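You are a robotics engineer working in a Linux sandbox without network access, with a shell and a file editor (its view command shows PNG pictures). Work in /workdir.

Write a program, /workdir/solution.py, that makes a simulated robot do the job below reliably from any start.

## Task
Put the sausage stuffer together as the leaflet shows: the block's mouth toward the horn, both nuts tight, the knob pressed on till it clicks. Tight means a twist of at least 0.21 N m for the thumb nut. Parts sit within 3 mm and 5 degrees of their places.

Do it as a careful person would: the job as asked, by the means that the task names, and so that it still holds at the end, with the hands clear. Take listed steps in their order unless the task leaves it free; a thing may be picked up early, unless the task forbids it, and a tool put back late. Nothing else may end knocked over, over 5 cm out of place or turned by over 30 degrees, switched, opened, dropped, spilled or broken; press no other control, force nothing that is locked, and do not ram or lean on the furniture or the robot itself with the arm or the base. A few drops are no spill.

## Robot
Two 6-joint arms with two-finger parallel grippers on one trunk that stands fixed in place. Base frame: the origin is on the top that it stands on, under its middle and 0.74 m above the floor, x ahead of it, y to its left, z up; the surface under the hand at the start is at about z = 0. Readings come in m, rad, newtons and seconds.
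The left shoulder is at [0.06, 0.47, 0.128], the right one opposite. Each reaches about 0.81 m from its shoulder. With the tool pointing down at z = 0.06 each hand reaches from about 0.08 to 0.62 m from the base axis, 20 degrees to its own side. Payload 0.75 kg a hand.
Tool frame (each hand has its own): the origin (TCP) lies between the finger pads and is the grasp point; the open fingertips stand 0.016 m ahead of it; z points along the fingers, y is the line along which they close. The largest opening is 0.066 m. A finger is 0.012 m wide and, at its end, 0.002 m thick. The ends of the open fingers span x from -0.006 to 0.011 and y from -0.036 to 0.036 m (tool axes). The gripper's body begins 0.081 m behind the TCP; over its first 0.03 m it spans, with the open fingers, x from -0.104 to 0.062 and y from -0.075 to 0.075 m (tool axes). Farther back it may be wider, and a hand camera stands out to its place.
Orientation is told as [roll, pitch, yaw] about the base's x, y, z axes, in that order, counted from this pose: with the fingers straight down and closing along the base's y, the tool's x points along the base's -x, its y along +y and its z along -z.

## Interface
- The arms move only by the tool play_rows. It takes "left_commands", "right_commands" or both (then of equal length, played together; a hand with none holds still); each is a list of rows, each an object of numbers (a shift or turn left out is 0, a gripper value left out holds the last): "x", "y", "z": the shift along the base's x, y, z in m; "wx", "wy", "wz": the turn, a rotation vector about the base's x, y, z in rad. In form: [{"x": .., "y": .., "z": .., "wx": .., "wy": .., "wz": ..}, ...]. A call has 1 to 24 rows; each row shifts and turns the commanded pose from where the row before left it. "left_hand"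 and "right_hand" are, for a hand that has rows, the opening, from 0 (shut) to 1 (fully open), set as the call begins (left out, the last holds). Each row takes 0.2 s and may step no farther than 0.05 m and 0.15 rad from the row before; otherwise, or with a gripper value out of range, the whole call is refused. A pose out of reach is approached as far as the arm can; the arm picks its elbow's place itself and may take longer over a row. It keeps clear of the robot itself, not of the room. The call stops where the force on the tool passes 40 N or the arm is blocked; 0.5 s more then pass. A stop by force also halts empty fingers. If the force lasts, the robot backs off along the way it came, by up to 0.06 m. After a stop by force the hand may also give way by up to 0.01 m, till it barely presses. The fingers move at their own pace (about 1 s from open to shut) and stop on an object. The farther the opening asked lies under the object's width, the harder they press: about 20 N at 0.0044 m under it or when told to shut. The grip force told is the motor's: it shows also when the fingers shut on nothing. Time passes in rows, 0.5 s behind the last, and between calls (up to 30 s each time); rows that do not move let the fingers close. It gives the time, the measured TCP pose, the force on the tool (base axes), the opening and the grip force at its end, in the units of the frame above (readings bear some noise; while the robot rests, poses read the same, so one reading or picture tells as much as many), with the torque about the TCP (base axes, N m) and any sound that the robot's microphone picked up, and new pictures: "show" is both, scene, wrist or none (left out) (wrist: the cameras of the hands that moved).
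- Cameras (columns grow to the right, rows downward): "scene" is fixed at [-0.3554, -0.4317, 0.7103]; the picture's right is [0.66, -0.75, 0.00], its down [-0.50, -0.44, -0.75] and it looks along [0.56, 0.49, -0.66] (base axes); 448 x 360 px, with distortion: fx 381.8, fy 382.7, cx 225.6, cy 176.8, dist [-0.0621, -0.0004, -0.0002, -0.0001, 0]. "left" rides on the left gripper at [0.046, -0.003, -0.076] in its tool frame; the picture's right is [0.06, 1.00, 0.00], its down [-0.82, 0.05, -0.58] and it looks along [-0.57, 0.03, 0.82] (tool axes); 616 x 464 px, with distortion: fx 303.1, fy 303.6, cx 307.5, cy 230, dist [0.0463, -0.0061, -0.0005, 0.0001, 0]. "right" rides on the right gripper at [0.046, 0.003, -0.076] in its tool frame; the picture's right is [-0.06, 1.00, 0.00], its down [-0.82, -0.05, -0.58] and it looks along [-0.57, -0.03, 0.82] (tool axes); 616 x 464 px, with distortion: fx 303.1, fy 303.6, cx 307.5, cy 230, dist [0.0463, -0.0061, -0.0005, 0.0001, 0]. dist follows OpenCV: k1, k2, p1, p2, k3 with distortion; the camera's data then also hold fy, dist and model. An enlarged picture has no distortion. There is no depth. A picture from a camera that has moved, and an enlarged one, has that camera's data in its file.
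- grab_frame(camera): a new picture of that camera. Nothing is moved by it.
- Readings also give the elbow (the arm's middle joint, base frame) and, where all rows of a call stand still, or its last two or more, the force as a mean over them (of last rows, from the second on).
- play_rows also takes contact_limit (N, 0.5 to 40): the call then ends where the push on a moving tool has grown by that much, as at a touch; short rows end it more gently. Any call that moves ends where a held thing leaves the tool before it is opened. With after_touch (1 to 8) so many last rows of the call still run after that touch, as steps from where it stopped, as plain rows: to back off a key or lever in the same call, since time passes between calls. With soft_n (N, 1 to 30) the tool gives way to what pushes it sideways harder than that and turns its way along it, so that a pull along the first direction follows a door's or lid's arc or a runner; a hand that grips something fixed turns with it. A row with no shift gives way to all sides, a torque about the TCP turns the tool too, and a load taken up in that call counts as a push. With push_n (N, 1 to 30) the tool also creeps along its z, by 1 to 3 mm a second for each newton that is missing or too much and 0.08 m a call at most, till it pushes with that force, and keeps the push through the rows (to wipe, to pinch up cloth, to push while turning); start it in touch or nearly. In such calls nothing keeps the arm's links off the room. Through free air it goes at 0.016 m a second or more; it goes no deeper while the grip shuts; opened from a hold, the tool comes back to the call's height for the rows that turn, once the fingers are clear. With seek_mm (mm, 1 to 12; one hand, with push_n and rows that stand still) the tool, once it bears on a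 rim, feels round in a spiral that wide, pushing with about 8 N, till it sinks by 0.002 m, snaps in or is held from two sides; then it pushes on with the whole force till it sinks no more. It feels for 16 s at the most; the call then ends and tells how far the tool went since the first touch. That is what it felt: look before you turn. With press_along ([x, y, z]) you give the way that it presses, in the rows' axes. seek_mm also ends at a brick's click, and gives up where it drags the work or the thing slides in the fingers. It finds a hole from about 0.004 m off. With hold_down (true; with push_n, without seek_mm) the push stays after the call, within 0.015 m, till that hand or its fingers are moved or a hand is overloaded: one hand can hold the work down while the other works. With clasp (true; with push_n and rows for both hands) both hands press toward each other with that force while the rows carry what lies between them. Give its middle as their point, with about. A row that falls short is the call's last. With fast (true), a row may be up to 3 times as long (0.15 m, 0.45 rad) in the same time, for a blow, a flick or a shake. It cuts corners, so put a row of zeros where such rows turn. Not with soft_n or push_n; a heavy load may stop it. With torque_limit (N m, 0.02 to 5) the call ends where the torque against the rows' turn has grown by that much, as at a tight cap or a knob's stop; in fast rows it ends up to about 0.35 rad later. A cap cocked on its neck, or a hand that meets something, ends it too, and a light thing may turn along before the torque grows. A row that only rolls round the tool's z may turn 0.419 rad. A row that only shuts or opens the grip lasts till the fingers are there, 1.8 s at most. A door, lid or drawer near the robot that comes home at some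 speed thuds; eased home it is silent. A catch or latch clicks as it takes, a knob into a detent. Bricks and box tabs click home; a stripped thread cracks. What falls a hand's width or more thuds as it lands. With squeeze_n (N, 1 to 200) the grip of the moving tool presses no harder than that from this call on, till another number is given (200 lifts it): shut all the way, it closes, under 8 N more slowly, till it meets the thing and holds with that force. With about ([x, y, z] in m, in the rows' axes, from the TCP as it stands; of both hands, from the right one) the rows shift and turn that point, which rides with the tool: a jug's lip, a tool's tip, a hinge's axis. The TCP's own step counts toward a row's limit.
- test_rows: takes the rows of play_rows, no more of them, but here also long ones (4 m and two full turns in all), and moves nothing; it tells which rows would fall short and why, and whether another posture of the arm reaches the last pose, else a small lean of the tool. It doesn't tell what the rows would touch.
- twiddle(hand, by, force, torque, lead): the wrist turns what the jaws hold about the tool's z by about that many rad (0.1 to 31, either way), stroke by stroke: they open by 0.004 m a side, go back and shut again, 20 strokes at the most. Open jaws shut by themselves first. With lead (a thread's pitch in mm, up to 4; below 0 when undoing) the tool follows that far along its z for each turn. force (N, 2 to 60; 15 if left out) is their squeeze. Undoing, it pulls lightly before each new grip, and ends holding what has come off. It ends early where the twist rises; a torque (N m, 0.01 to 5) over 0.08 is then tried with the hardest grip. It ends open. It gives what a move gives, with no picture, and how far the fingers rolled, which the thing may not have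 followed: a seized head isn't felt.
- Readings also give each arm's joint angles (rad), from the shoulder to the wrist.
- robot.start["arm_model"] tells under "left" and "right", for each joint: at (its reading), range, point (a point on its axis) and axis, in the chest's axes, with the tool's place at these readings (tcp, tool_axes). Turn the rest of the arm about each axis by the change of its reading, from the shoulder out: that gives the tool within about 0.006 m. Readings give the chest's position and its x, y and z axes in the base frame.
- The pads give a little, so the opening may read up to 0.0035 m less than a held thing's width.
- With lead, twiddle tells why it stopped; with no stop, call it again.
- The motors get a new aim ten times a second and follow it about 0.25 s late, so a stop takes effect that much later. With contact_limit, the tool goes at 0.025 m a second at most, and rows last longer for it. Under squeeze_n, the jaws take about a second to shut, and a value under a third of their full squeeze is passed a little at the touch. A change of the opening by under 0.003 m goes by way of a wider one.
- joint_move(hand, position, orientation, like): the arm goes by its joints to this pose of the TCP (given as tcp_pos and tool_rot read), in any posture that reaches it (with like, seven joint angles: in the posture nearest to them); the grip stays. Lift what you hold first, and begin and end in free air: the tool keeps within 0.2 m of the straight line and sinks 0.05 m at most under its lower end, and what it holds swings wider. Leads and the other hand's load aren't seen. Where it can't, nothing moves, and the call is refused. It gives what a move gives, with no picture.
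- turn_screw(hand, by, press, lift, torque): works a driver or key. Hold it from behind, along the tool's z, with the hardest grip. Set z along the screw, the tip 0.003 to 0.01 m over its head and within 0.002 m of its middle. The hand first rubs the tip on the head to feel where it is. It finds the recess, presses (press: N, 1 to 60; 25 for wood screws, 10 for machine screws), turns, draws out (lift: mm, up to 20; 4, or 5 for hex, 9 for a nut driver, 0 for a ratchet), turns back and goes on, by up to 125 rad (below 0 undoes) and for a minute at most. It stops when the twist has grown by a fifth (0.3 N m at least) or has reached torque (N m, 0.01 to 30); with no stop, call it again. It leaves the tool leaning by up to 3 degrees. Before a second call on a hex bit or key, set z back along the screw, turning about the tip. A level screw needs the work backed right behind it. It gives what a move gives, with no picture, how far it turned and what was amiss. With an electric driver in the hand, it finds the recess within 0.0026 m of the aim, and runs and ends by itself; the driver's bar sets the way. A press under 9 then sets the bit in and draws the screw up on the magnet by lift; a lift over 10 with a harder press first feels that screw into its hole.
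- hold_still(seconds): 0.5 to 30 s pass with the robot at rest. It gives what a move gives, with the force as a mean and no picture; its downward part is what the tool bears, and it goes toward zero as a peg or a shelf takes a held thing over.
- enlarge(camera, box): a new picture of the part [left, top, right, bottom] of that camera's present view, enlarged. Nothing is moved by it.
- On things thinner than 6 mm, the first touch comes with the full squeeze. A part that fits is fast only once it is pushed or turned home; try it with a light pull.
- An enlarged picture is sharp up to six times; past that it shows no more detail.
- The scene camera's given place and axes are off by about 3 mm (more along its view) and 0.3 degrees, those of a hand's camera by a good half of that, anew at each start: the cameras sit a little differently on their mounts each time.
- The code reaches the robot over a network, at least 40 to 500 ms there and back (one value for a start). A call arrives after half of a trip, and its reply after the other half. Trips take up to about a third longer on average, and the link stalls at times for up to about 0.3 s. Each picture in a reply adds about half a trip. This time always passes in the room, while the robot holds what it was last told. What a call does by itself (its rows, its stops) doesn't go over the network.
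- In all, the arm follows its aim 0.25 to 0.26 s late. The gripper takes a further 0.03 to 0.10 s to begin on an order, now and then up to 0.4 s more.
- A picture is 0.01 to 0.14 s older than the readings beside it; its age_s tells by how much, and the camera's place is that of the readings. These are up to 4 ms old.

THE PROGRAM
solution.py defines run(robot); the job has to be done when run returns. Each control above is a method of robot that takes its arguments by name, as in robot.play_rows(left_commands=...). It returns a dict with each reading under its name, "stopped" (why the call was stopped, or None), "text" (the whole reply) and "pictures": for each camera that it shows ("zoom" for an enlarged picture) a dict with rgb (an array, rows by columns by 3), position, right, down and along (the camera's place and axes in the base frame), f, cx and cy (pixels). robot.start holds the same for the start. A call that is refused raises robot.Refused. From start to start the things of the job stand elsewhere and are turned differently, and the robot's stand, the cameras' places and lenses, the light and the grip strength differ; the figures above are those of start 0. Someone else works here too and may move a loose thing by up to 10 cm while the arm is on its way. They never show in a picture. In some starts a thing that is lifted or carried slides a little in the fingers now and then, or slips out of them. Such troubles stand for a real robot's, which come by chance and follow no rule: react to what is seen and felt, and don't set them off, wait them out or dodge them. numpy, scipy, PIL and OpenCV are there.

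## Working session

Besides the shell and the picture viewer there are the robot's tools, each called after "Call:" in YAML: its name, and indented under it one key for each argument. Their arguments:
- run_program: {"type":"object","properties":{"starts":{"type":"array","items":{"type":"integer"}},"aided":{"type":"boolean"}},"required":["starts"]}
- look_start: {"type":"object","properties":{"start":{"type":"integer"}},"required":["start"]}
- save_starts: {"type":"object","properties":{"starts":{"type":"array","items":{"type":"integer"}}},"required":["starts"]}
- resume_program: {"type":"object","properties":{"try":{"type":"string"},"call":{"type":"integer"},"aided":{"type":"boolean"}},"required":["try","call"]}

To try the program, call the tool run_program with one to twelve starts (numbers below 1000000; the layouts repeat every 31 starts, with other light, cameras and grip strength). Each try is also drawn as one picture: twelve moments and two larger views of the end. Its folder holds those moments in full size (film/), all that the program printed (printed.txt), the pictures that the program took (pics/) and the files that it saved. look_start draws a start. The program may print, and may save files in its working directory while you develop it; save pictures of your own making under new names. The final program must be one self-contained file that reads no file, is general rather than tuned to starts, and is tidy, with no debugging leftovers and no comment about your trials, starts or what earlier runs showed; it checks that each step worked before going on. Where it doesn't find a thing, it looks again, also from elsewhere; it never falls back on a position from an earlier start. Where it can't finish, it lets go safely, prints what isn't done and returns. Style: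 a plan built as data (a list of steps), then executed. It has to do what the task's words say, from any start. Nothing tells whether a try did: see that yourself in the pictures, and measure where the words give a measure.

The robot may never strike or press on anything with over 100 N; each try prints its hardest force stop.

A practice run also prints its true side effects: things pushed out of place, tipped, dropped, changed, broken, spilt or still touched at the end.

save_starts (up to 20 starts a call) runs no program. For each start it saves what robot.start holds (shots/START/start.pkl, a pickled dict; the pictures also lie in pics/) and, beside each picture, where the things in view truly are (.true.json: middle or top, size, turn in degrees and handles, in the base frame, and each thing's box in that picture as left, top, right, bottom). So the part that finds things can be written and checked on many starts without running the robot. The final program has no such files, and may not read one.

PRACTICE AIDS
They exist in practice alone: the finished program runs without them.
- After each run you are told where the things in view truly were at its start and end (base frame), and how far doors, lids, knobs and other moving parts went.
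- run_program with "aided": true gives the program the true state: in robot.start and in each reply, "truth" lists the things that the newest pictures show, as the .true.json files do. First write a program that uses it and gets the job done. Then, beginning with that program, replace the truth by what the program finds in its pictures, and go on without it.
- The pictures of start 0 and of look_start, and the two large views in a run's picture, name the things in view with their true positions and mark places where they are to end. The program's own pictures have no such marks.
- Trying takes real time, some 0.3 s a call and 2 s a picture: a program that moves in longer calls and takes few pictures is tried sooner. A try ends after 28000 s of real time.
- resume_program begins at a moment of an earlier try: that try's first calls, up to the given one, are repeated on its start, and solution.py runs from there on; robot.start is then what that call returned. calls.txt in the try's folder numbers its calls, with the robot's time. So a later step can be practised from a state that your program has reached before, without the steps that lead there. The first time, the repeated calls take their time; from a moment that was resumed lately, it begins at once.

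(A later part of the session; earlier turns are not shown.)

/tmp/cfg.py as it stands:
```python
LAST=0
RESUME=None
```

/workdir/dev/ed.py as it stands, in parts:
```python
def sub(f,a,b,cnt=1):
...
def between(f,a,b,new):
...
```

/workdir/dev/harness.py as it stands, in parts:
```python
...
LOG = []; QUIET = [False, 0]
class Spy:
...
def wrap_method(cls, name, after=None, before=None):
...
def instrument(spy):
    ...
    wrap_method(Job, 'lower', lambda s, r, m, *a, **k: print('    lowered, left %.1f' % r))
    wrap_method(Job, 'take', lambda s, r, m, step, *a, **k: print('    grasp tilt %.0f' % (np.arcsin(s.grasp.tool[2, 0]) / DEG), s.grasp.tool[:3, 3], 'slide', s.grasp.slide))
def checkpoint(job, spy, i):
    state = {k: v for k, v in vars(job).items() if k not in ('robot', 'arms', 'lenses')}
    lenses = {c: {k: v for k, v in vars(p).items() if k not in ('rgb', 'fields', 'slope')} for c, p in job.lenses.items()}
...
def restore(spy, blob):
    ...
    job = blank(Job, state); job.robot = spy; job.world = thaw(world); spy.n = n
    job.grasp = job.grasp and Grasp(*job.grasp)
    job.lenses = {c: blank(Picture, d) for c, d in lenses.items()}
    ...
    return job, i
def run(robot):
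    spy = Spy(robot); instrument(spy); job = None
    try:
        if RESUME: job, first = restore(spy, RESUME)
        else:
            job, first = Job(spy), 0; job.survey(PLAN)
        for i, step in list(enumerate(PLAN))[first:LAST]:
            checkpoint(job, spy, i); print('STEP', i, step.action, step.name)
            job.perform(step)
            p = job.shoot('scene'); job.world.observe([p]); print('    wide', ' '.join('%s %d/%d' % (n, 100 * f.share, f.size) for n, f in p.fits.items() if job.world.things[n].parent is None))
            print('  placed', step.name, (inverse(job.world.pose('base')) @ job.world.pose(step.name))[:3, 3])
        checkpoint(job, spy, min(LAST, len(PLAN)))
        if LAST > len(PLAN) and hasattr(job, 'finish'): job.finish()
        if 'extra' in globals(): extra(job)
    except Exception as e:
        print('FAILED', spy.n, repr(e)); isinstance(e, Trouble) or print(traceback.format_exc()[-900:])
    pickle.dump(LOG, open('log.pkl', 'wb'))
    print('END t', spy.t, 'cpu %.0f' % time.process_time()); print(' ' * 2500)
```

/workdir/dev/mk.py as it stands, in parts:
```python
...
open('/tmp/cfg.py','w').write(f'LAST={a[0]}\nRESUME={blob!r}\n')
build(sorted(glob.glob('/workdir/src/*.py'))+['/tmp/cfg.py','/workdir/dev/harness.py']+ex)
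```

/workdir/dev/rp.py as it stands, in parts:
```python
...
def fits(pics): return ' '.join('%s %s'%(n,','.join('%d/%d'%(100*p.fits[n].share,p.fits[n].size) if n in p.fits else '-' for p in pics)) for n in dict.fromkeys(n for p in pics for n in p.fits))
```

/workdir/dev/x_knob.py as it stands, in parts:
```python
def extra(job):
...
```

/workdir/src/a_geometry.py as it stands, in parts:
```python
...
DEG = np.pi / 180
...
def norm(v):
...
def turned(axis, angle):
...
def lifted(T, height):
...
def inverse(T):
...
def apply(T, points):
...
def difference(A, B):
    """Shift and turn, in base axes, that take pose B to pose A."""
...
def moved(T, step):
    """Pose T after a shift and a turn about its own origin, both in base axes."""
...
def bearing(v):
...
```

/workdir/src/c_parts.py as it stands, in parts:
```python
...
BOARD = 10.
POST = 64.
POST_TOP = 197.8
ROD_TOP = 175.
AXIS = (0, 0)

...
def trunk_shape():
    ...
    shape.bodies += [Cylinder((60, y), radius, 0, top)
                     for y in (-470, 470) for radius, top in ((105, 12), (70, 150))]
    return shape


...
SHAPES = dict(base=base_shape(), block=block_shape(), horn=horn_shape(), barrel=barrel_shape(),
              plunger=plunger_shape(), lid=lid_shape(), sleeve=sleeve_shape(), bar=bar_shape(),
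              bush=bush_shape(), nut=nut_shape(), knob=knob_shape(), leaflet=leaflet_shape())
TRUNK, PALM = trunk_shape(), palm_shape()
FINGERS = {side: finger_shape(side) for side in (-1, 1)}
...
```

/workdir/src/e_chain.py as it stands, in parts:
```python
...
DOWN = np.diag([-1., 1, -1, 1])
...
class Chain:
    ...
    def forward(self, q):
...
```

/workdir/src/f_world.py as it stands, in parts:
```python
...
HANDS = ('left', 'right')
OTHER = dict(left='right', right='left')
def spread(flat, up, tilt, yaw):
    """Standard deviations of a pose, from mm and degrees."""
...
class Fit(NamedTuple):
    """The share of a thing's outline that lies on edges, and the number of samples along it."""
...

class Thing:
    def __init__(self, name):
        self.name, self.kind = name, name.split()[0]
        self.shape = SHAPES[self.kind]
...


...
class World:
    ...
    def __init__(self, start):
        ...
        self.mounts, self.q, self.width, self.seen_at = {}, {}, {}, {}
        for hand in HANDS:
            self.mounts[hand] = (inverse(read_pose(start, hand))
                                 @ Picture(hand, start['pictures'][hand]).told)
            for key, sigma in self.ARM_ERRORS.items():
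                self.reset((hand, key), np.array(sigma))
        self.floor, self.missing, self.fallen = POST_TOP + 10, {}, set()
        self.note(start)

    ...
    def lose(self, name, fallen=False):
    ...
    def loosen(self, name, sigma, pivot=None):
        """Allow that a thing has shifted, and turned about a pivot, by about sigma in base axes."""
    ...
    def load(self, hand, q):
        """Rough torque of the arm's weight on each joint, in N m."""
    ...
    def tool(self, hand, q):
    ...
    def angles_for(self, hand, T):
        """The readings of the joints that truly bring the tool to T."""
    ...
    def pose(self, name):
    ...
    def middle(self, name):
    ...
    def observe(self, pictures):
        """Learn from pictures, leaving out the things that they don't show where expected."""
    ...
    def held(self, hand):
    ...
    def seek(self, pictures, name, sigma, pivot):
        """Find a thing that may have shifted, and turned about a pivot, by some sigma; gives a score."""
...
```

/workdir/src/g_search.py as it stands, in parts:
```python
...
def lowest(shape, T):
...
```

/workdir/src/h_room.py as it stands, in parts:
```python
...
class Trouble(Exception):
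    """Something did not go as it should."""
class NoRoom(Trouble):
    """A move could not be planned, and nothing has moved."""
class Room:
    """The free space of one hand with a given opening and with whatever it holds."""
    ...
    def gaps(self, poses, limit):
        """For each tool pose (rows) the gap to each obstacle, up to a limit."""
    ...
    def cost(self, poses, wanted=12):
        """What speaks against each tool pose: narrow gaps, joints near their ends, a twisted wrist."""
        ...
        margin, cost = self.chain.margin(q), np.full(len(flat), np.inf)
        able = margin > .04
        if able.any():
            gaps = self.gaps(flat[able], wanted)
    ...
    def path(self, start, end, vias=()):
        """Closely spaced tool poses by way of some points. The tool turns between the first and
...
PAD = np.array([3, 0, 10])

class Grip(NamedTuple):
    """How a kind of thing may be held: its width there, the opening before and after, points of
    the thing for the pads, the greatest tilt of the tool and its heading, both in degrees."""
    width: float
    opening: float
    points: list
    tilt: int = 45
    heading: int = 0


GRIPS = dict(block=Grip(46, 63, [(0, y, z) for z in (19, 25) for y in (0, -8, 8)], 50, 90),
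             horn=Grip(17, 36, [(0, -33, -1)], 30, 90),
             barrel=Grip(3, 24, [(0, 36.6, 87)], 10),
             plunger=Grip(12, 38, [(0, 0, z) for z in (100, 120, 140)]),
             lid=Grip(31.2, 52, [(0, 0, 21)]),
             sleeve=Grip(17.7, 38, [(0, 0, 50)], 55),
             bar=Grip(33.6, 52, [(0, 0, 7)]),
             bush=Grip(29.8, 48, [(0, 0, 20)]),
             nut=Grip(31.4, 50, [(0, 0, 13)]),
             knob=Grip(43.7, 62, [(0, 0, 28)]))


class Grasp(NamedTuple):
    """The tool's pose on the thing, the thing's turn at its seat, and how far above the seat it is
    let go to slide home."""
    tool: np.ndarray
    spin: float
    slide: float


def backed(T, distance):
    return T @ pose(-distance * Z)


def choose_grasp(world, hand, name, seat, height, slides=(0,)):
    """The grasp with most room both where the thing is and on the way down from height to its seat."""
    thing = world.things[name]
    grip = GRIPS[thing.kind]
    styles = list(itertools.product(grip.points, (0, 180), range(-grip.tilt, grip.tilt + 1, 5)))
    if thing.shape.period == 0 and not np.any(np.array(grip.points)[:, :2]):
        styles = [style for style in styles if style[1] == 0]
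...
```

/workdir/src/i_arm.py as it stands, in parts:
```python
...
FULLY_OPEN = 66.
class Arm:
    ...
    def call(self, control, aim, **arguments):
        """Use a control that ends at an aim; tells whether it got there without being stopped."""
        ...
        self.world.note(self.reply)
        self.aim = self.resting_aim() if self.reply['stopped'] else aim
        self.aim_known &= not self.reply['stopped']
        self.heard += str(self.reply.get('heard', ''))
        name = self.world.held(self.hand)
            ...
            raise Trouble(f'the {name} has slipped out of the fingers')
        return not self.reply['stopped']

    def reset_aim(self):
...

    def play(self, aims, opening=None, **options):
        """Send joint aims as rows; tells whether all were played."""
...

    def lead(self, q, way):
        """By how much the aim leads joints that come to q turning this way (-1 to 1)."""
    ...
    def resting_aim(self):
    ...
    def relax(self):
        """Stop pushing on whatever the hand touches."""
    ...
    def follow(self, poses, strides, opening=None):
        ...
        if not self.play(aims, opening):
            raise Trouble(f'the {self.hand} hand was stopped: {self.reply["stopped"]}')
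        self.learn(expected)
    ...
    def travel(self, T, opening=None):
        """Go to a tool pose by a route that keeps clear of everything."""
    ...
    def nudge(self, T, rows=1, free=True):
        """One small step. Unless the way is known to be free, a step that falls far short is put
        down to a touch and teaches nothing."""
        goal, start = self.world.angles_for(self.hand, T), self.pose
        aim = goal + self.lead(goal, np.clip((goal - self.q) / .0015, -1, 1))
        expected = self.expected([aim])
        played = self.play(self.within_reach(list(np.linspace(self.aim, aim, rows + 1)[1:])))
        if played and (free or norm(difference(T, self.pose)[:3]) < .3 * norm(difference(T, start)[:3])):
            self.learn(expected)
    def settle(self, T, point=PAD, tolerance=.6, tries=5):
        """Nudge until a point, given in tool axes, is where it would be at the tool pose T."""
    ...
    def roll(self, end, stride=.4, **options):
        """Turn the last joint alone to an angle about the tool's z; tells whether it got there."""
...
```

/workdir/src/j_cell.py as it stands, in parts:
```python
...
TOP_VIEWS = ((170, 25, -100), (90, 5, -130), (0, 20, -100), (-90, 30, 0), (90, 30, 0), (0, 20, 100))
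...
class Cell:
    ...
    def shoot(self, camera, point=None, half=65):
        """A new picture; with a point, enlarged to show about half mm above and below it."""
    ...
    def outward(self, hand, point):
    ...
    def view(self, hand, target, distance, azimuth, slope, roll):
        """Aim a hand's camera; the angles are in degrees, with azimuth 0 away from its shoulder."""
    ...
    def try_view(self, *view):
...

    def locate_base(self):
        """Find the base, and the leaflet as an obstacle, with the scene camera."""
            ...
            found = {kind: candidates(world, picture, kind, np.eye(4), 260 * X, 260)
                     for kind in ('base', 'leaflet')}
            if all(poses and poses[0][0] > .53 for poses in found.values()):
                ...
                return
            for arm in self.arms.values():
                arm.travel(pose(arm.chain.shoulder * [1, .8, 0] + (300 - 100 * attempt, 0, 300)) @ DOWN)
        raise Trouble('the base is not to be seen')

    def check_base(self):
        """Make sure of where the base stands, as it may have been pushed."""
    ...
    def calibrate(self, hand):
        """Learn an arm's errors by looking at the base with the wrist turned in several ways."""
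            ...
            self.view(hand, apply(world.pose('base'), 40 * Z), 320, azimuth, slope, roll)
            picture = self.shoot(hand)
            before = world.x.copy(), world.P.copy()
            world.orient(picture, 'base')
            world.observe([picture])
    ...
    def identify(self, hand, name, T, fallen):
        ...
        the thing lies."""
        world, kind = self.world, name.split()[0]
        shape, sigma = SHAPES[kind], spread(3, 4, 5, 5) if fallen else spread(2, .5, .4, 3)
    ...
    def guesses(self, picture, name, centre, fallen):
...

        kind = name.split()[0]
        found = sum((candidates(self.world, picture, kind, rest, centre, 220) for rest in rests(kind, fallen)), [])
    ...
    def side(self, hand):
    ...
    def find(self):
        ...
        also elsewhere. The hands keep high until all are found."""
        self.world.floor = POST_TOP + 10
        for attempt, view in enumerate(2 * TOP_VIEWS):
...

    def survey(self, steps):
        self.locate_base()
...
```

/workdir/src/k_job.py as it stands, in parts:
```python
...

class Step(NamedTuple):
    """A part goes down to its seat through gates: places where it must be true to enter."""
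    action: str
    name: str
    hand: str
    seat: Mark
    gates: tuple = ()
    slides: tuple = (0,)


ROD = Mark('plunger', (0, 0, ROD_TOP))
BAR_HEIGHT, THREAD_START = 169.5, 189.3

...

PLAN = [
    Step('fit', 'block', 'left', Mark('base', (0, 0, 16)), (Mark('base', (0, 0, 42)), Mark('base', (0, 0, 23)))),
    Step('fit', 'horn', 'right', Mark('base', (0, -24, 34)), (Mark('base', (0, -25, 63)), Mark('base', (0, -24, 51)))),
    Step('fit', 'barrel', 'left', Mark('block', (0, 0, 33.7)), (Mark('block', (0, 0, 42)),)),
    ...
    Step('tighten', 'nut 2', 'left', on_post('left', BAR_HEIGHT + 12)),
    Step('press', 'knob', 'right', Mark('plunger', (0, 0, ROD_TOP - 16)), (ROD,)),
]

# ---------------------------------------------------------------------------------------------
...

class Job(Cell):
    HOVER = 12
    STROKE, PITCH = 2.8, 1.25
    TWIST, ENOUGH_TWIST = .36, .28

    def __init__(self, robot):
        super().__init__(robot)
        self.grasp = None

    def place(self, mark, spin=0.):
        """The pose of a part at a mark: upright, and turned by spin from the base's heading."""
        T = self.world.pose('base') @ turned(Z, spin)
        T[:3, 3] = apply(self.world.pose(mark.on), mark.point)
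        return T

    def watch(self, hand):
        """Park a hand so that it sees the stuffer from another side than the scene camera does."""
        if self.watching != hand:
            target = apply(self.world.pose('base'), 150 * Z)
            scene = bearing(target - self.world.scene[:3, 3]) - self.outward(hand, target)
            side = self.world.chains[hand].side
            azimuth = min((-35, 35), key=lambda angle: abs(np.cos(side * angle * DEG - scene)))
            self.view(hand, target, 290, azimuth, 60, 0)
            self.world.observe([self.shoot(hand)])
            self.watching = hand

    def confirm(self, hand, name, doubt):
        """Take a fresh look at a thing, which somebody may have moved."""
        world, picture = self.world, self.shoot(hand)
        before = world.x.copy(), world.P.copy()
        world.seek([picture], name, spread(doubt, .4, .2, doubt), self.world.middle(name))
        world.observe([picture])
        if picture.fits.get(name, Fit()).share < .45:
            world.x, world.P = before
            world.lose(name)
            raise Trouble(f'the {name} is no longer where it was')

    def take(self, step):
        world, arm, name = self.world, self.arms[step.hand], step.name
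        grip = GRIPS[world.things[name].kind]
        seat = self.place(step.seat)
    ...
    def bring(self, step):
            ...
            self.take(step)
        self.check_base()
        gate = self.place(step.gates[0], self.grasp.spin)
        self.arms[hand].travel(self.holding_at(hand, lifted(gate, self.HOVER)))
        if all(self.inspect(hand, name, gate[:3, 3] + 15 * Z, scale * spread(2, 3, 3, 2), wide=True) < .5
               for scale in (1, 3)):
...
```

```bash
cd /workdir; python3 - <<'E'
import pickle
out=pickle.load(open('runs/019_start11/probe.pkl','rb'))
import re
print(set(re.sub(r'\(.*','',o[2]['text']) for o in out))
E
cat dev/ed.py dev/build.py; cp -r src src_old1
```

```text
{'every row is in reach', 'right hand would fall short: row 12 ', 'left hand would fall short: row 12 ', 'left hand would fall short: row 11, 12 ', 'right hand would fall short: row 11, 12 '}
def sub(f,a,b,cnt=1):
    f='/workdir/'+f; s=open(f).read(); assert a in s,(f,a); open(f,'w').write(s.replace(a,b,cnt))
def between(f,a,b,new):
    f='/workdir/'+f; s=open(f).read(); i=s.index(a); j=s.index(b,i+1) if b else len(s); open(f,'w').write(s[:i]+new+s[j:])
import sys,re,glob
def build(files,out='/workdir/solution.py'):
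    text=''
    for f in files:
        s=re.sub(r'^from [a-z]_\w+ import \*\n','',open(f).read(),flags=re.M)
        text+=('\n\n' if text else '')+s.strip('\n')+'\n'
    open(out,'w').write(text); compile(text,out,'exec'); print(len(text.splitlines()),'lines')
if __name__=='__main__': build(sys.argv[1:])
```

```bash
cd /workdir; python3 - <<'E'
import sys; sys.path.insert(0,'dev')
from ed import *
sub('src/c_parts.py',"((105, 12), (70, 150))","((105, 12), (70, 125), (55, 150))")
# ---- room
f='src/h_room.py'
between(f,'class Grip(NamedTuple):',None,'''class Grip(NamedTuple):
    """How a kind of thing may be held: its width there, the opening before, points of the thing
    for the pads, and in degrees the tool's greatest tilt on the upright thing and its headings."""
    width: float
    opening: float
    points: list
    tilt: int = 45
    headings: tuple = (0,)


GRIPS = dict(block=Grip(46, 63, [(0, y, z) for z in (19, 25) for y in (0, -8, 8)], 50, (90, 270)),
             horn=Grip(17, 36, [(0, -33, -1)], 30, (90, 270)),
             barrel=Grip(3, 24, [(0, 36.6, 87)], 10, (0, 180)),
             plunger=Grip(12, 38, [(0, 0, z) for z in (100, 120, 140)]),
             lid=Grip(31.2, 52, [(0, 0, 21)]),
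             sleeve=Grip(17.7, 38, [(0, 0, 50)], 55),
             bar=Grip(33.6, 52, [(0, 0, z) for z in (7, 9)]),
             bush=Grip(29.8, 48, [(0, 0, z) for z in (20, 13)]),
             nut=Grip(31.4, 50, [(0, 0, z) for z in (13, 8)]),
             knob=Grip(43.7, 62, [(0, 0, 28)]))


class Grasp(NamedTuple):
    """The tool's pose on the thing, the index of the goal chosen and the thing's turn there."""
    tool: np.ndarray
    goal: int
    spin: float


def backed(T, distance):
    return T @ pose(-distance * Z)


def hold_styles(kind, upright):
    """The tool's poses on a kind of thing. One that lies tipped may be taken from any side."""
    grip = GRIPS[kind]
    tilts = range(-grip.tilt, grip.tilt + 1, 5) if upright else range(-150, 151, 10)
    tools = np.array([pose(point, heading * DEG * Z) @ DOWN @ turned(Y, tilt * DEG) @ pose(-PAD)
                      for point, heading, tilt in itertools.product(grip.points, grip.headings, tilts)])
    return tools if upright or kind != 'block' else np.vstack([tools, turned(Z, np.pi / 2) @ tools])


def choose_grasp(world, hand, name, goals, top, tried):
    """The grasp with most room both where the thing is and on the way down from the height top to
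    one of some goals. Grasps like those already tried are shunned."""
    thing, T = world.things[name], world.pose(name)
    spins = np.arange(0, 359 * DEG, thing.shape.period or 15 * DEG)
    tools = turned(Z, spins) @ hold_styles(thing.kind, T[2, 2] > .9)[:, None]
    room = Room(world, hand, GRIPS[thing.kind].opening, ignore=[OTHER[hand]])
    taken = T @ tools
    taking = room.cost(taken) + room.cost(backed(taken, 40)) + 8 * (1 + taken[..., 2, 2])
    for old in tried:
        taking += 40 * np.exp(-(((taken - old) / [.4, .4, .4, 20]) ** 2).sum((-2, -1)))
    tools, taking = (array[taking.min(1) < 150] for array in (tools, taking))
    room = Room(world, hand, GRIPS[thing.kind].width + 10, ignore=[name, OTHER[hand]])
    put, heights = goals[:, None, None] @ tools, top - goals[:, None, None, 2, 3]
    putting = sum(room.cost(lifted(put, share * heights)) for share in (0, .6, 1))
    putting += 8 * (1 + put[..., 2, 2]) + .3 * (heights.max() - heights)
    total = taking.min(1) + putting.min((0, 2))
    if total.min(initial=np.inf) > 200:
        raise NoRoom(f'the {hand} hand has no room to handle the {name}')
    style = total.argmin()
    goal, spin = np.unravel_index(putting[:, style].argmin(), (len(goals), len(spins)))
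    best = taking[style].argmin()
    return Grasp(tools[style, best], goal, spins[spin] - spins[best])
''')
sub(f,"able = margin > .04\n","able = (margin > .04) & (flat[:, 2, 2] < 0)\n")
# ---- arm
f='src/i_arm.py'
sub(f,'''        self.aim = self.resting_aim() if self.reply['stopped'] else aim
        self.aim_known &= not self.reply['stopped']
''','''        arrived = not self.reply['stopped'] and 'out of reach' not in self.reply['text']
        self.aim = aim if arrived else self.resting_aim()
        self.aim_known &= arrived
''')
sub(f,"        return not self.reply['stopped']\n","        return arrived\n")
between(f,'    def play(self','    def lead(','''    def rows(self, aims):
        poses = self.chain.forward(np.vstack([self.aim, *aims]))
        steps = [difference(b, a) / [1000, 1000, 1000, 1, 1, 1] for a, b in zip(poses, poses[1:])]
        return {self.hand + '_commands': [dict(zip(('x', 'y', 'z', 'wx', 'wy', 'wz'), step.tolist()))
                                          for step in steps]}

    def play(self, aims, opening=None, **options):
        """Send joint aims as rows; tells whether all were played."""
        if len(aims) > 24:
            return self.play(aims[:24], opening, **options) and self.play(aims[24:], opening, **options)
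        if opening is not None:
            options[self.hand + '_hand'] = min(1., opening / FULLY_OPEN)
        return self.call('play_rows', aims[-1], **self.rows(aims), **options)

    def can_reach(self, T):
        """Whether the robot would go straight to a tool pose; it keeps clear of its own body."""
        return 'short' not in self.robot.test_rows(**self.rows([self.world.angles_for(self.hand, T)]))['text']

''')
sub(f,'''was stopped: {self.reply["stopped"]}')''','''was stopped on its way')''')
sub(f,'''        goal, start = self.world.angles_for(self.hand, T), self.pose
''','''        goal, step = self.world.angles_for(self.hand, T), difference(T, self.pose)[:3]
''')
sub(f,"norm(difference(T, self.pose)[:3]) < .3 * norm(difference(T, start)[:3])","difference(T, self.pose)[:3] @ step < .3 * step @ step")
# ---- cell
f='src/j_cell.py'
sub(f,"for kind in ('base', 'leaflet')}","for kind in ('base', 'leaflet') if kind == 'base' or kind not in world.things}")
sub(f,'''            for arm in self.arms.values():
                arm.travel(''','''            world.floor = HIGH
            for arm in self.arms.values():
                arm.travel(''')
sub(f,'''            picture = self.shoot(hand)
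            before = world.x.copy(), world.P.copy()
            world.orient''','''            self.check_base()
            picture = self.shoot(hand)
            before = world.x.copy(), world.P.copy()
            world.orient''')
sub(f,"self.world.floor = POST_TOP + 10","self.world.floor = HIGH")
sub('src/f_world.py',"POST_TOP + 10, {}","HIGH, {}")
sub('src/c_parts.py',"POST_TOP = 197.8\n","POST_TOP = 197.8\nHIGH = POST_TOP + 10\n")
between(f,'    def survey(self',None,'''    def check_table(self):
        """Find again the loose things that the scene camera no longer shows where they were."""
        picture = self.shoot('scene')
        self.world.observe([picture])
        for name, fit in picture.fits.items():
            if name != 'base' and not self.world.things[name].parent and fit.size > 10 and fit.share < .2:
                self.world.lose(name)
        self.find()
''')
E
```

```text
(no output)
```

```bash
cd /workdir; python3 - <<'E'
import sys; sys.path.insert(0,'dev')
from ed import *
f='src/k_job.py'
between(f,'class Step(NamedTuple):','ROD = Mark','''class Step(NamedTuple):
    """A part goes down to its seat through gates: places where it must be true to enter. It is let
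    go at one of the heights in slides above its seat."""
    action: str
    name: str
    hand: str = None
    seat: Mark = None
    gates: tuple = ()
    slides: tuple = (0,)


''')
sub(f,"PLAN = [\n","PLAN = [\n    Step('survey', 'table'),\n")
sub(f,"Mark('base', (0, 0, 23))","Mark('base', (0, 0, 21.5))")
sub(f,"(ROD,)),\n]","(ROD,)),\n    Step('review', 'stuffer'),\n]")
between(f,'class Job(Cell):',None,'''class Job(Cell):
    HOVER = 12
    STROKE, PITCH, STRADDLE = 2.8, 1.25, 45
    TWIST, ENOUGH_TWIST = .36, .28

    def __init__(self, robot, plan):
        super().__init__(robot)
        self.plan, self.grasp, self.tried = plan, None, []

    # Looking

    def place(self, mark, spin=0.):
        """The pose of a part at a mark: upright, and turned by spin from the base's heading."""
        T = self.world.pose('base') @ turned(Z, spin)
        T[:3, 3] = apply(self.world.pose(mark.on), mark.point)
        return T

    def watch(self, hand):
        """Park a hand so that it sees the stuffer from another side than the scene camera does."""
        if self.watching != hand:
            target = apply(self.world.pose('base'), 150 * Z)
            scene = bearing(target - self.world.scene[:3, 3]) - self.outward(hand, target)
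            side = self.world.chains[hand].side
            azimuth = min((-35, 35), key=lambda angle: abs(np.cos(side * angle * DEG - scene)))
            self.view(hand, target, 290, azimuth, 60, 0)
            self.world.observe([self.shoot(hand)])
            self.watching = hand

    def confirm(self, hand, name, doubt):
        """Take a fresh look at a thing, which somebody may have moved."""
        world, picture = self.world, self.shoot(hand)
        before = world.x.copy(), world.P.copy()
        sigma = doubt * spread(1, 1, 1, 1) if name in world.fallen else spread(doubt, .4, .2, doubt)
        world.seek([picture], name, sigma, world.middle(name))
        world.observe([picture])
        if picture.fits.get(name, Fit()).share < .45:
            world.x, world.P = before
            world.lose(name)
            raise Trouble(f'the {name} is no longer where it was')

    def inspect(self, hand, name, point, sigma, wide=True):
        """Measure a part, and what is around a point, with all three cameras; gives how well it fits."""
        world = self.world
        pictures = [self.shoot(hand), self.shoot(OTHER[hand], point), self.shoot('scene', point)]
        stuffer = ['base'] + [other for other, thing in world.things.items() if thing.parent == 'base']
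        before = world.x.copy(), world.P.copy()
        for other in stuffer:
            world.loosen(other, spread(.3, .02, .5 if other == 'plunger' else .02, .1))
        if wide:
            world.seek(pictures, name, sigma, world.pose(hand)[:3, 3] if world.held(hand) else world.middle(name))
        else:
            world.loosen(name, sigma)
        world.observe(pictures)
        if min(share_of(pictures, stuffer), share_of(pictures, [name])) < .4:
            world.x, world.P = before
        if share_of(pictures, stuffer) < .4:
            raise Trouble('the stuffer is no longer where it was')
        return share_of(pictures, [name])

    def in_place(self, step):
        """Whether a part, as last measured, is within 3 mm and 5 degrees of its seat."""
        T, period = inverse(self.place(step.seat)) @ self.world.pose(step.name), SHAPES[kind_of(step.name)].period
        axes = [0, 1, 2] if period and self.world.things[step.name].shape.spindle is None else [1 if period else 2]
        return norm([*T[:2, 3], max(T[2, 3], 0)]) < 3 and np.abs(T[axes, axes]).min() > np.cos(5 * DEG)

    def survey(self, _):
        self.locate_base()
        for hand in HANDS:
            self.calibrate(hand)
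            self.try_view(hand, self.side(hand) * [1, 1, 0], 330, *TOP_VIEWS[0])
        self.world.missing = {step.name: self.side(step.hand) for step in self.plan
                              if step.gates and step.name not in self.world.things}
        self.find()

    def review(self, _):
        """With both hands clear, see that every part is still in its place."""
        for hand in HANDS:
            self.watch(hand)
        self.check_base()
        pictures = [self.shoot(camera, apply(self.world.pose('base'), 135 * Z), 140) for camera in self.lenses]
        self.world.observe(pictures)
        for step in {step.name: step for step in self.plan if step.seat}.values():
            if not self.in_place(step) or share_of(pictures, [step.name], unseen=1) < .3:
                raise Trouble(f'the {step.name} is not seen in its place')

    # Picking up and putting down

    def pick(self, step, goals, top):
        """Pick a part up so that it can be lowered from the height top to one of some goals."""
        world, arm, name = self.world, self.arms[step.hand], step.name
        grip = GRIPS[kind_of(name)]
        world.floor = np.clip(lowest(world.things[name].shape, world.pose(name)), 0, BOARD)
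        for _ in range(8):
            self.grasp = grasp = choose_grasp(world, step.hand, name, goals, top, self.tried)
            self.tried.append(world.pose(name) @ grasp.tool)
            arm.travel(backed(self.tried[-1], 40), grip.opening)
            if arm.can_reach(backed(self.tried[-1], -2)):
                break
        self.confirm(step.hand, name, 2)
        arm.slide(world.pose(name) @ grasp.tool)
        self.confirm(step.hand, name, .7)
        arm.settle(world.pose(name) @ grasp.tool, tolerance=.8, tries=3)
        T = world.pose(name)
        arm.grip(0)
        world.things[name].least_width = max(grip.width - 6, .3 * grip.width)
        if not world.things[name].least_width < arm.width < grip.width + 3:
            raise Trouble(f'the fingers missed the {name}')
        world.put(name, T, spread(.8, .5, 1, 1), step.hand)
        arm.slide(lifted(arm.pose, 24), 8)
        picture = self.shoot(step.hand)
        world.seek([picture], name, spread(1.5, 1.5, 3, 2), arm.pose[:3, 3])
        world.observe([picture])

    def holding_at(self, hand, T):
        """The tool pose that brings what the hand holds to pose T."""
        return T @ inverse(self.world.pose(self.world.held(hand))) @ self.world.pose(hand)

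    def let_go(self, hand):
        arm, name = self.arms[hand], self.world.held(hand)
        arm.relax()
        self.world.put(name, self.world.pose(name), spread(.5, .5, .5, .5))
        arm.grip(GRIPS[kind_of(name)].width + 12)
        arm.slide(backed(arm.pose, 35))

    def set_down(self, hand, T):
        """Put the held part on the table with the tool at pose T; it is to be looked for anew."""
        name = self.world.held(hand)
        self.arms[hand].travel(lifted(T, 20))
        self.arms[hand].slide(T, 6)
        self.let_go(hand)
        self.world.lose(name, fallen=True)

    def turn_over(self, step):
        """Give a tipped part a quarter turn toward upright, at the place where it lies."""
        world, shape, T = self.world, SHAPES[kind_of(step.name)], self.world.pose(step.name)
        goals = (pose(world.middle(step.name), np.outer(np.arange(8) * 45 * DEG, Z))
                 @ turned(X, np.pi / 2 * (T[2, 2] < -.5)) @ pose(-shape.middle))
        goals = lifted(goals, lowest(shape, T) - lowest(shape, goals))
        self.pick(step, goals, goals[0, 2, 3] + 20)
        self.set_down(step.hand, self.holding_at(step.hand, goals[self.grasp.goal] @ turned(Z, self.grasp.spin)))

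    def take(self, step):
        """Pick a part up for its seat. If it lies so that no grasp serves, turn it over first."""
        for _ in range(4):
            self.check_table()
            self.watch(OTHER[step.hand])
            try:
                return self.pick(step, lifted(self.place(step.seat), step.slides),
                                 self.place(step.gates[0])[2, 3] + self.HOVER)
            except NoRoom:
                if self.world.pose(step.name)[2, 2] > .9:
                    raise
            self.turn_over(step)
        raise Trouble(f'the {step.name} does not stay upright')

    # Fitting

    def hover(self, hand, T, tolerance=.6):
        arm = self.arms[hand]
        origin = apply(inverse(arm.pose), self.world.pose(self.world.held(hand))[:3, 3])
        arm.settle(self.holding_at(hand, T), origin, tolerance)

    def lower(self, hand, T, push=6):
        """Lower the held part toward pose T in short steps; gives how far above it came to rest."""
        def above():
            return self.world.pose(name)[2, 3] - T[2, 3]

        name, least = self.world.held(hand), 0
        while (height := above()) > 2:
            depth = max(min(height, 9), least)
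            self.arms[hand].nudge(self.holding_at(hand, lifted(T, height - depth)), 2, free=False)
            stuck = above() > height - 1
            if stuck and depth >= push:
                break
            least = depth + 3 if stuck else 0
        return above()

    def enter(self, step, gate):
        """Pass a gate. Where the part lands on the rim, turn it a little to and fro, and then try
        the likeliest place not yet tried."""
        world, hand, name = self.world, step.hand, step.name
        turns = turned(Z, np.array([0, 2, -2] if SHAPES[kind_of(name)].period else [0]) * DEG)
        offsets = np.array(list(itertools.product(np.arange(-5, 5.1, .5), np.arange(-5, 5.1, .5), [0])))
        belief = np.exp(-.5 * (norm(offsets) / 1.2) ** 2) + .03 * np.exp(-.5 * (norm(offsets) / 3.5) ** 2)
        for attempt in range(9):
            if attempt % 3 == 2:
                self.hover(hand, lifted(self.place(gate, self.grasp.spin), 6), 2)
                self.inspect(hand, name, self.place(gate)[:3, 3], spread(1.5, 2, 2, 1))
            T = self.place(gate, self.grasp.spin)
            trial = pose(offsets[belief.argmax()]) @ T
            self.hover(hand, lifted(trial, 3))
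            if any(self.lower(hand, lifted(trial, -6) @ turn) < 3 for turn in turns):
                return
            missed = (world.pose(name)[:3, 3] - T[:3, 3]) * [1, 1, 0]
            belief *= 1 - .8 * np.exp(-(norm(offsets - missed) / 1.5) ** 4)
        raise Trouble(f'the {name} does not go in')

    def bring(self, step):
        """Take a part, unless it is in the hand already, and hold it over its first gate."""
        hand, name = step.hand, step.name
        if not self.world.held(hand):
            self.take(step)
        self.check_base()
        self.watch(OTHER[hand])
        gate = self.place(step.gates[0], self.grasp.spin)
        self.arms[hand].travel(self.holding_at(hand, lifted(gate, self.HOVER)))
        if all(self.inspect(hand, name, gate[:3, 3] + 15 * Z, scale * spread(2, 3, 3, 2)) < .5 for scale in (1, 2, 4)):
            self.set_down(hand, self.tried[-1])
            raise Trouble(f'the {name} has shifted in the fingers')

    def insert(self, step):
        """Lower the held part through its gates till it bears on its seat or is near enough to slide home."""
        spin, slide = self.grasp.spin, step.slides[self.grasp.goal]
        for gate in step.gates:
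            if gate != step.gates[0]:
                self.lower(step.hand, lifted(self.place(gate, spin), 4), 11)
            self.enter(step, gate)
        beyond = 0 if slide else 4
        for wiggle in (0 * X, X, -X, Y, -Y):
            seat = pose(1.5 * wiggle + (slide - beyond) * Z) @ self.place(step.seat, spin)
            left = self.lower(step.hand, seat, 6 + 5 * norm(wiggle)) - beyond
            if left < 2.5:
                return
            self.inspect(step.hand, step.name, self.world.middle(step.name), spread(.5, 2, 1, 1))
        raise Trouble(f'the {step.name} sticks {left:.0f} mm above its seat')

    def release(self, step):
        """Let go of a part, and see that it sits in its place."""
        world, name = self.world, step.name
        self.let_go(step.hand)
        T = world.pose(name)
        world.put(name, lifted(T, self.place(step.seat)[2, 3] - T[2, 3]), np.zeros(6), 'base')
        for scale in (1, 3):
            seen = self.inspect(step.hand, name, world.middle(name), scale * spread(1, 1, 1, 1)) > .4
            if seen and self.in_place(step):
                return
        if not seen:
            world.lose(name, fallen=True)
        raise Trouble(f'the {name} is not in its place')

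    def fit(self, step):
        if self.world.held(step.hand) or not self.in_place(step):
            self.bring(step)
            self.insert(step)
            self.release(step)

    def press(self, step):
        """Fit a part and push on it, ever harder, till it clicks."""
        arm = self.arms[step.hand]
        if 'snap' in arm.heard and not self.world.held(step.hand) and self.in_place(step):
            return
        self.bring(step)
        arm.heard = ''
        self.enter(step, step.gates[0])
        self.lower(step.hand, self.place(step.seat, self.grasp.spin))
        for depth in range(5, 30, 3):
            arm.nudge(lifted(arm.pose, -depth), 2, free=False)
            if 'snap' in arm.heard:
                return self.release(step)
        raise Trouble(f'the {step.name} does not click')

    # Tightening

    def on_nut(self, step):
        """The tool pose on a nut's axis with the wrist wound back."""
        q = self.world.angles_for(step.hand, pose(self.world.pose(step.name)[:3, 3] + 20 * Z) @ DOWN)
        return self.world.tool(step.hand, np.r_[q[:5], -self.world.chains[step.hand].side * self.STROKE])

    def nut_gap(self, step):
        """Measure how far a nut stands above its seat."""
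        for sigma, wide in ((spread(.3, 1, 1, 1), False), (spread(1, 4, 1, 1), True)):
            if self.inspect(step.hand, step.name, self.world.middle(step.name), sigma, wide) > .4:
                return self.world.pose(step.name)[2, 3] - self.place(step.seat)[2, 3]
        raise Trouble(f'the {step.name} is not seen on its post')

    def straddle(self, step):
        """Bring the open fingers down around a nut."""
        arm = self.arms[step.hand]
        self.check_base()
        arm.travel(lifted(self.on_nut(step), 30), self.STRADDLE)
        self.nut_gap(step)
        arm.slide(self.on_nut(step))

    @contextlib.contextmanager
    def gripping(self, step):
        """Hold a nut with a grip centred by eye; gives its height above the seat."""
        arm, gap = self.arms[step.hand], self.nut_gap(step)
        arm.settle(self.on_nut(step), 12 * Z, .7)
        arm.relax()
        arm.grip(0)
        yield gap
        arm.relax()
        arm.grip(self.STRADDLE)

    def run_down(self, step):
        """Screw a nut down by strokes of the wrist till it resists."""
        world, arm = self.world, self.arms[step.hand]
        for _ in range(16):
            with self.gripping(step) as gap:
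                snug = not arm.roll(self.STROKE, .4 if gap > 2.5 else .14, torque_limit=.12)
            if snug:
                return
            world.put(step.name, lifted(world.pose(step.name), -self.PITCH * self.STROKE / np.pi), np.zeros(6), 'base')
            if not arm.roll(-self.STROKE, torque_limit=.25):
                raise Trouble('the open fingers met something')
        raise Trouble(f'the {step.name} does not come down')

    def tighten(self, step):
        """Run a nut down, and lock it from a new grip with a measured twist."""
        arm = self.arms[step.hand]
        self.watch(OTHER[step.hand])
        self.straddle(step)
        self.run_down(step)
        arm.slide(backed(arm.pose, 35))
        self.straddle(step)
        with self.gripping(step):
            twist = arm.twist(self.TWIST)
        arm.slide(backed(arm.pose, 35))
        self.check_base()
        if twist < self.ENOUGH_TWIST or self.nut_gap(step) > 2:
            raise Trouble(f'the {step.name} is not tight on the bar')

    # Troubles

    def get_clear(self, step):
        """Draw the working hand back, with what it holds, from where a trouble left it."""
        world, arm = self.world, self.arms[step.hand]
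        arm.relax()
        if not world.held(step.hand):
            arm.grip(max(arm.width, GRIPS[kind_of(step.name)].width + 12))
            if Room(world, step.hand).gaps(arm.pose[None], 20).min() < 20:
                arm.slide(backed(arm.pose, 30))
        elif norm((over := self.place(step.gates[0]) - world.pose(step.name))[:2, 3]) < 20:
            arm.slide(lifted(arm.pose, over[2, 3] + self.HOVER), 8)

    def look_on_stuffer(self, step):
        """See whether a part that was lost over the stuffer has dropped to its seat or onto a gate."""
        world, name = self.world, step.name
        for mark in (step.seat, *step.gates):
            world.put(name, self.place(mark), np.zeros(6), 'base', 'scene')
            if self.inspect(step.hand, name, world.middle(name), spread(2, 3, 3, 2)) > .65:
                del world.missing[name]
                return
            del world.things[name]

    def recover(self, step):
        """Get clear after a trouble, and find again what has gone missing."""
        self.get_clear(step)
        self.check_base()
        if step.name in self.world.missing:
            self.look_on_stuffer(step)
        self.find()

    def perform(self, step):
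        """Try a step several times, with the other hand if one has no room; tells whether it is done."""
        self.tried, hand = [], step.hand
        for attempt in range(6):
            try:
                if attempt and hand:
                    self.recover(step)
                step = step._replace(hand=hand)
                getattr(self, step.action)(step)
                return True
            except (Trouble, self.robot.Refused) as trouble:
                print(f'{step.action} {step.name}: {trouble}')
                if hand and isinstance(trouble, NoRoom) and not self.world.held(hand):
                    hand = OTHER[hand]
        self.give_up(step)
        return False

    def give_up(self, step):
        """Put back what is in the hand, and take both hands away."""
        for hand in HANDS:
            with contextlib.suppress(Trouble, self.robot.Refused):
                if hand == step.hand:
                    self.get_clear(step)
                    if self.world.held(hand):
                        self.set_down(hand, self.tried[-1])
                self.park(hand)


def run(robot):
    job = Job(robot, PLAN)
    for index, step in enumerate(PLAN):
        if not job.perform(step):
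            print('Not done: ' + '; '.join(f'{rest.action} {rest.name}' for rest in PLAN[index:]))
            return
    print('The stuffer is put together.')
''')
sub('src/c_parts.py',"TRUNK, PALM =","TRUNK, PALM =")
open('src/c_parts.py','a').write('''

def kind_of(name):
    """Parts of one kind are told apart by a number."""
    return name.split()[0]
''')
sub('src/f_world.py',"name, name.split()[0]","name, kind_of(name)")
sub('src/j_cell.py',"self.world, name.split()[0]","self.world, kind_of(name)")
sub('src/j_cell.py',"kind = name.split()[0]","kind = kind_of(name)")
sub('src/f_world.py','class Thing:','''def share_of(pictures, names, unseen=0.):
    """The mean fit of some things in some pictures; unseen stands in where there is little to see."""
    fits = np.array([Fit(unseen, 3)] + [picture.fits.get(name, Fit()) for picture in pictures for name in names])
    return np.average(fits[:, 0], weights=np.minimum(fits[:, 1], 60))


class Thing:''')
between('src/j_cell.py',"            for arm in self.arms.values():\n                arm.travel(","        raise Trouble('the base is not to be seen')","""            for hand in HANDS:
                self.park(hand, 300 - 100 * attempt)
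""")
sub('src/j_cell.py',"    def locate_base(self):","""    def park(self, hand, ahead=150):
        self.watching = None
        self.arms[hand].travel(pose(self.world.chains[hand].shoulder * [1, .55, 0] + (ahead, 0, 300)) @ DOWN)

    def locate_base(self):""")
sub('src/j_cell.py',"300 - 100 * attempt","200 - 100 * attempt")
# harness
f='dev/harness.py'
between(f,'def run(robot):',None,'''def run(robot):
    spy = Spy(robot); instrument(spy); job = None
    try:
        if RESUME: job, first = restore(spy, RESUME)
        else: job, first = Job(spy, PLAN), -1
        if 'prepare' in globals(): prepare(job)
        for i, step in list(enumerate(PLAN, -1))[first + 1:LAST + 1]:
            if i >= 0: checkpoint(job, spy, i)
            print('STEP', i, step.action, step.name)
            if not job.perform(step): raise Trouble('gave up')
            if step.seat: print('  placed', step.name, (inverse(job.world.pose('base')) @ job.world.pose(step.name))[:3, 3])
        if LAST < 15: checkpoint(job, spy, LAST)
        if 'extra' in globals(): extra(job)
    except Exception as e:
        print('FAILED', spy.n, repr(e)); isinstance(e, Trouble) or print(traceback.format_exc()[-900:])
    pickle.dump(LOG, open('log.pkl', 'wb'))
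    print('END t', spy.t, 'cpu %.0f' % time.process_time()); print(' ' * 2500)
''')
sub(f,"('robot', 'arms', 'lenses')","('robot', 'arms', 'lenses', 'plan')")
sub(f,"job.grasp = job.grasp and Grasp(*job.grasp)","job.grasp = None; job.plan = PLAN")
sub(f,"wrap_method(Job, 'take', lambda s, r, m, step, *a, **k: print('    grasp tilt %.0f' % (np.arcsin(s.grasp.tool[2, 0]) / DEG), s.grasp.tool[:3, 3], 'slide', s.grasp.slide))",
 "wrap_method(Job, 'pick', lambda s, r, m, step, *a, **k: print('    grasp tilt %.0f' % (np.arctan2(s.grasp.tool[2, 0], -s.grasp.tool[2, 2]) / DEG), s.grasp.tool[:3, 3], 'goal', s.grasp.goal, step.hand, 'tries', len(s.tried)))")
E
python3 dev/mk.py 15; cat dev/dry.py
```

```text
2302 lines
import sys; sys.path[:0]=['/workdir/src','/workdir/dev']
from k_job import *
from truth import truth_things
import pickle,json,time
np.set_printoptions(linewidth=200,suppress=True,precision=1)
class Fake:
    def __init__(s,start): s.start=start; s.rows=0
def play(self,aims,opening=None,**k):
    self.robot.rows+=len(aims); self.aim=self.world.q[self.hand]=aims[-1]
    if opening is not None: self.world.width[self.hand]=opening
    return True
Arm.play=play; Arm.SLACK=np.zeros(6)
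old=Room.route; gaps=[]
def route(s,*a): r=old(s,*a); gaps.append('%d/%.0f'%(len(r[0]),r[1].min())); return r
Room.route=route
V='-v' in sys.argv
for s in map(int,[a for a in sys.argv[1:] if a!='-v']):
    d=pickle.load(open(f'/workdir/shots/{s}/start.pkl','rb')); job=Job(Fake(d)); w=job.world
    T=truth_things(json.load(open(f'/workdir/shots/{s}/pics/000_scene.true.json'))['things'])
    print('START',s,T['base'][:3,3],round(bearing(T['base'][:3,0])/DEG),len(T))
    if len(T)<14: continue
    for k in('base','leaflet'): w.put(k,T[k],np.zeros(6))
    t=time.time()
    try:
        for h in HANDS:
            for v in ((0, 25, -100), (0, 20, 0), (0, 25, 100)): job.view(h,apply(T['base'],40*Z),320,*v); V and print(h,w.q[h],w.pose(h)[:3,3])
            for v in ((170, 25, -100), (90, 5, -130), (0, 20, -100)): job.view(h,np.r_[(T['base'][:2,3]+w.chains[h].shoulder[:2])/2,30],300,*v); V and print(h,w.q[h],w.pose(h)[:3,3])
    except Trouble as e: print('  TROUBLE',e)
    V and print(gaps,job.robot.rows,time.time()-t)
    for k in T: w.put(k,T[k],np.zeros(6))
    w.floor=10; line=''
    for step in PLAN:
        if step.action!='fit': continue
        gaps.clear(); t=time.time(); job.robot.rows=0; arm=job.arms[step.hand]; name=step.name; grip=GRIPS[name.split()[0]]
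        try:
            job.watch(OTHER[step.hand]); seat=job.place(step.seat); height=job.place(step.gates[0])[2,3]+12-seat[2,3]
            g=choose_grasp(w,step.hand,name,seat,height,step.slides); tg=time.time()-t
            arm.travel(backed(w.pose(name)@g.tool,40),grip.opening); arm.slide(w.pose(name)@g.tool); q0=arm.q
            c0=Room(w,step.hand).gaps(arm.pose[None],30).min()
            arm.grip(grip.width); w.put(name,w.pose(name),np.zeros(6),step.hand); arm.slide(lifted(arm.pose,24))
            arm.travel(job.holding_at(step.hand,lifted(job.place(step.gates[0],g.spin),12))); q1=arm.q
            arm.slide(job.holding_at(step.hand,lifted(job.place(step.seat,g.spin),g.slide)))
            w.put(name,job.place(step.seat,g.spin),np.zeros(6),'base'); arm.grip(grip.width+12)
            c1=Room(w,step.hand,ignore=[name]).gaps(arm.pose[None],30).min(); arm.slide(backed(arm.pose,35))
            tilt=round(np.arcsin(g.tool[2,0])/DEG)
            if V: print('%-9s'%name,'tilt',tilt,'slide',g.slide,'gap %.1f %.1f'%(c0,c1),q0[3:],q1[2:],gaps,job.robot.rows,'cpu %.1f %.1f'%(tg,time.time()-t))
            line+=f'{name[:3]} {tilt}/{g.slide}/{c1:.0f} '
        except Trouble as e:
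            print('  TROUBLE',name,e); w.put(name,job.place(step.seat),np.zeros(6),'base')
    V or print('   ',line)
```

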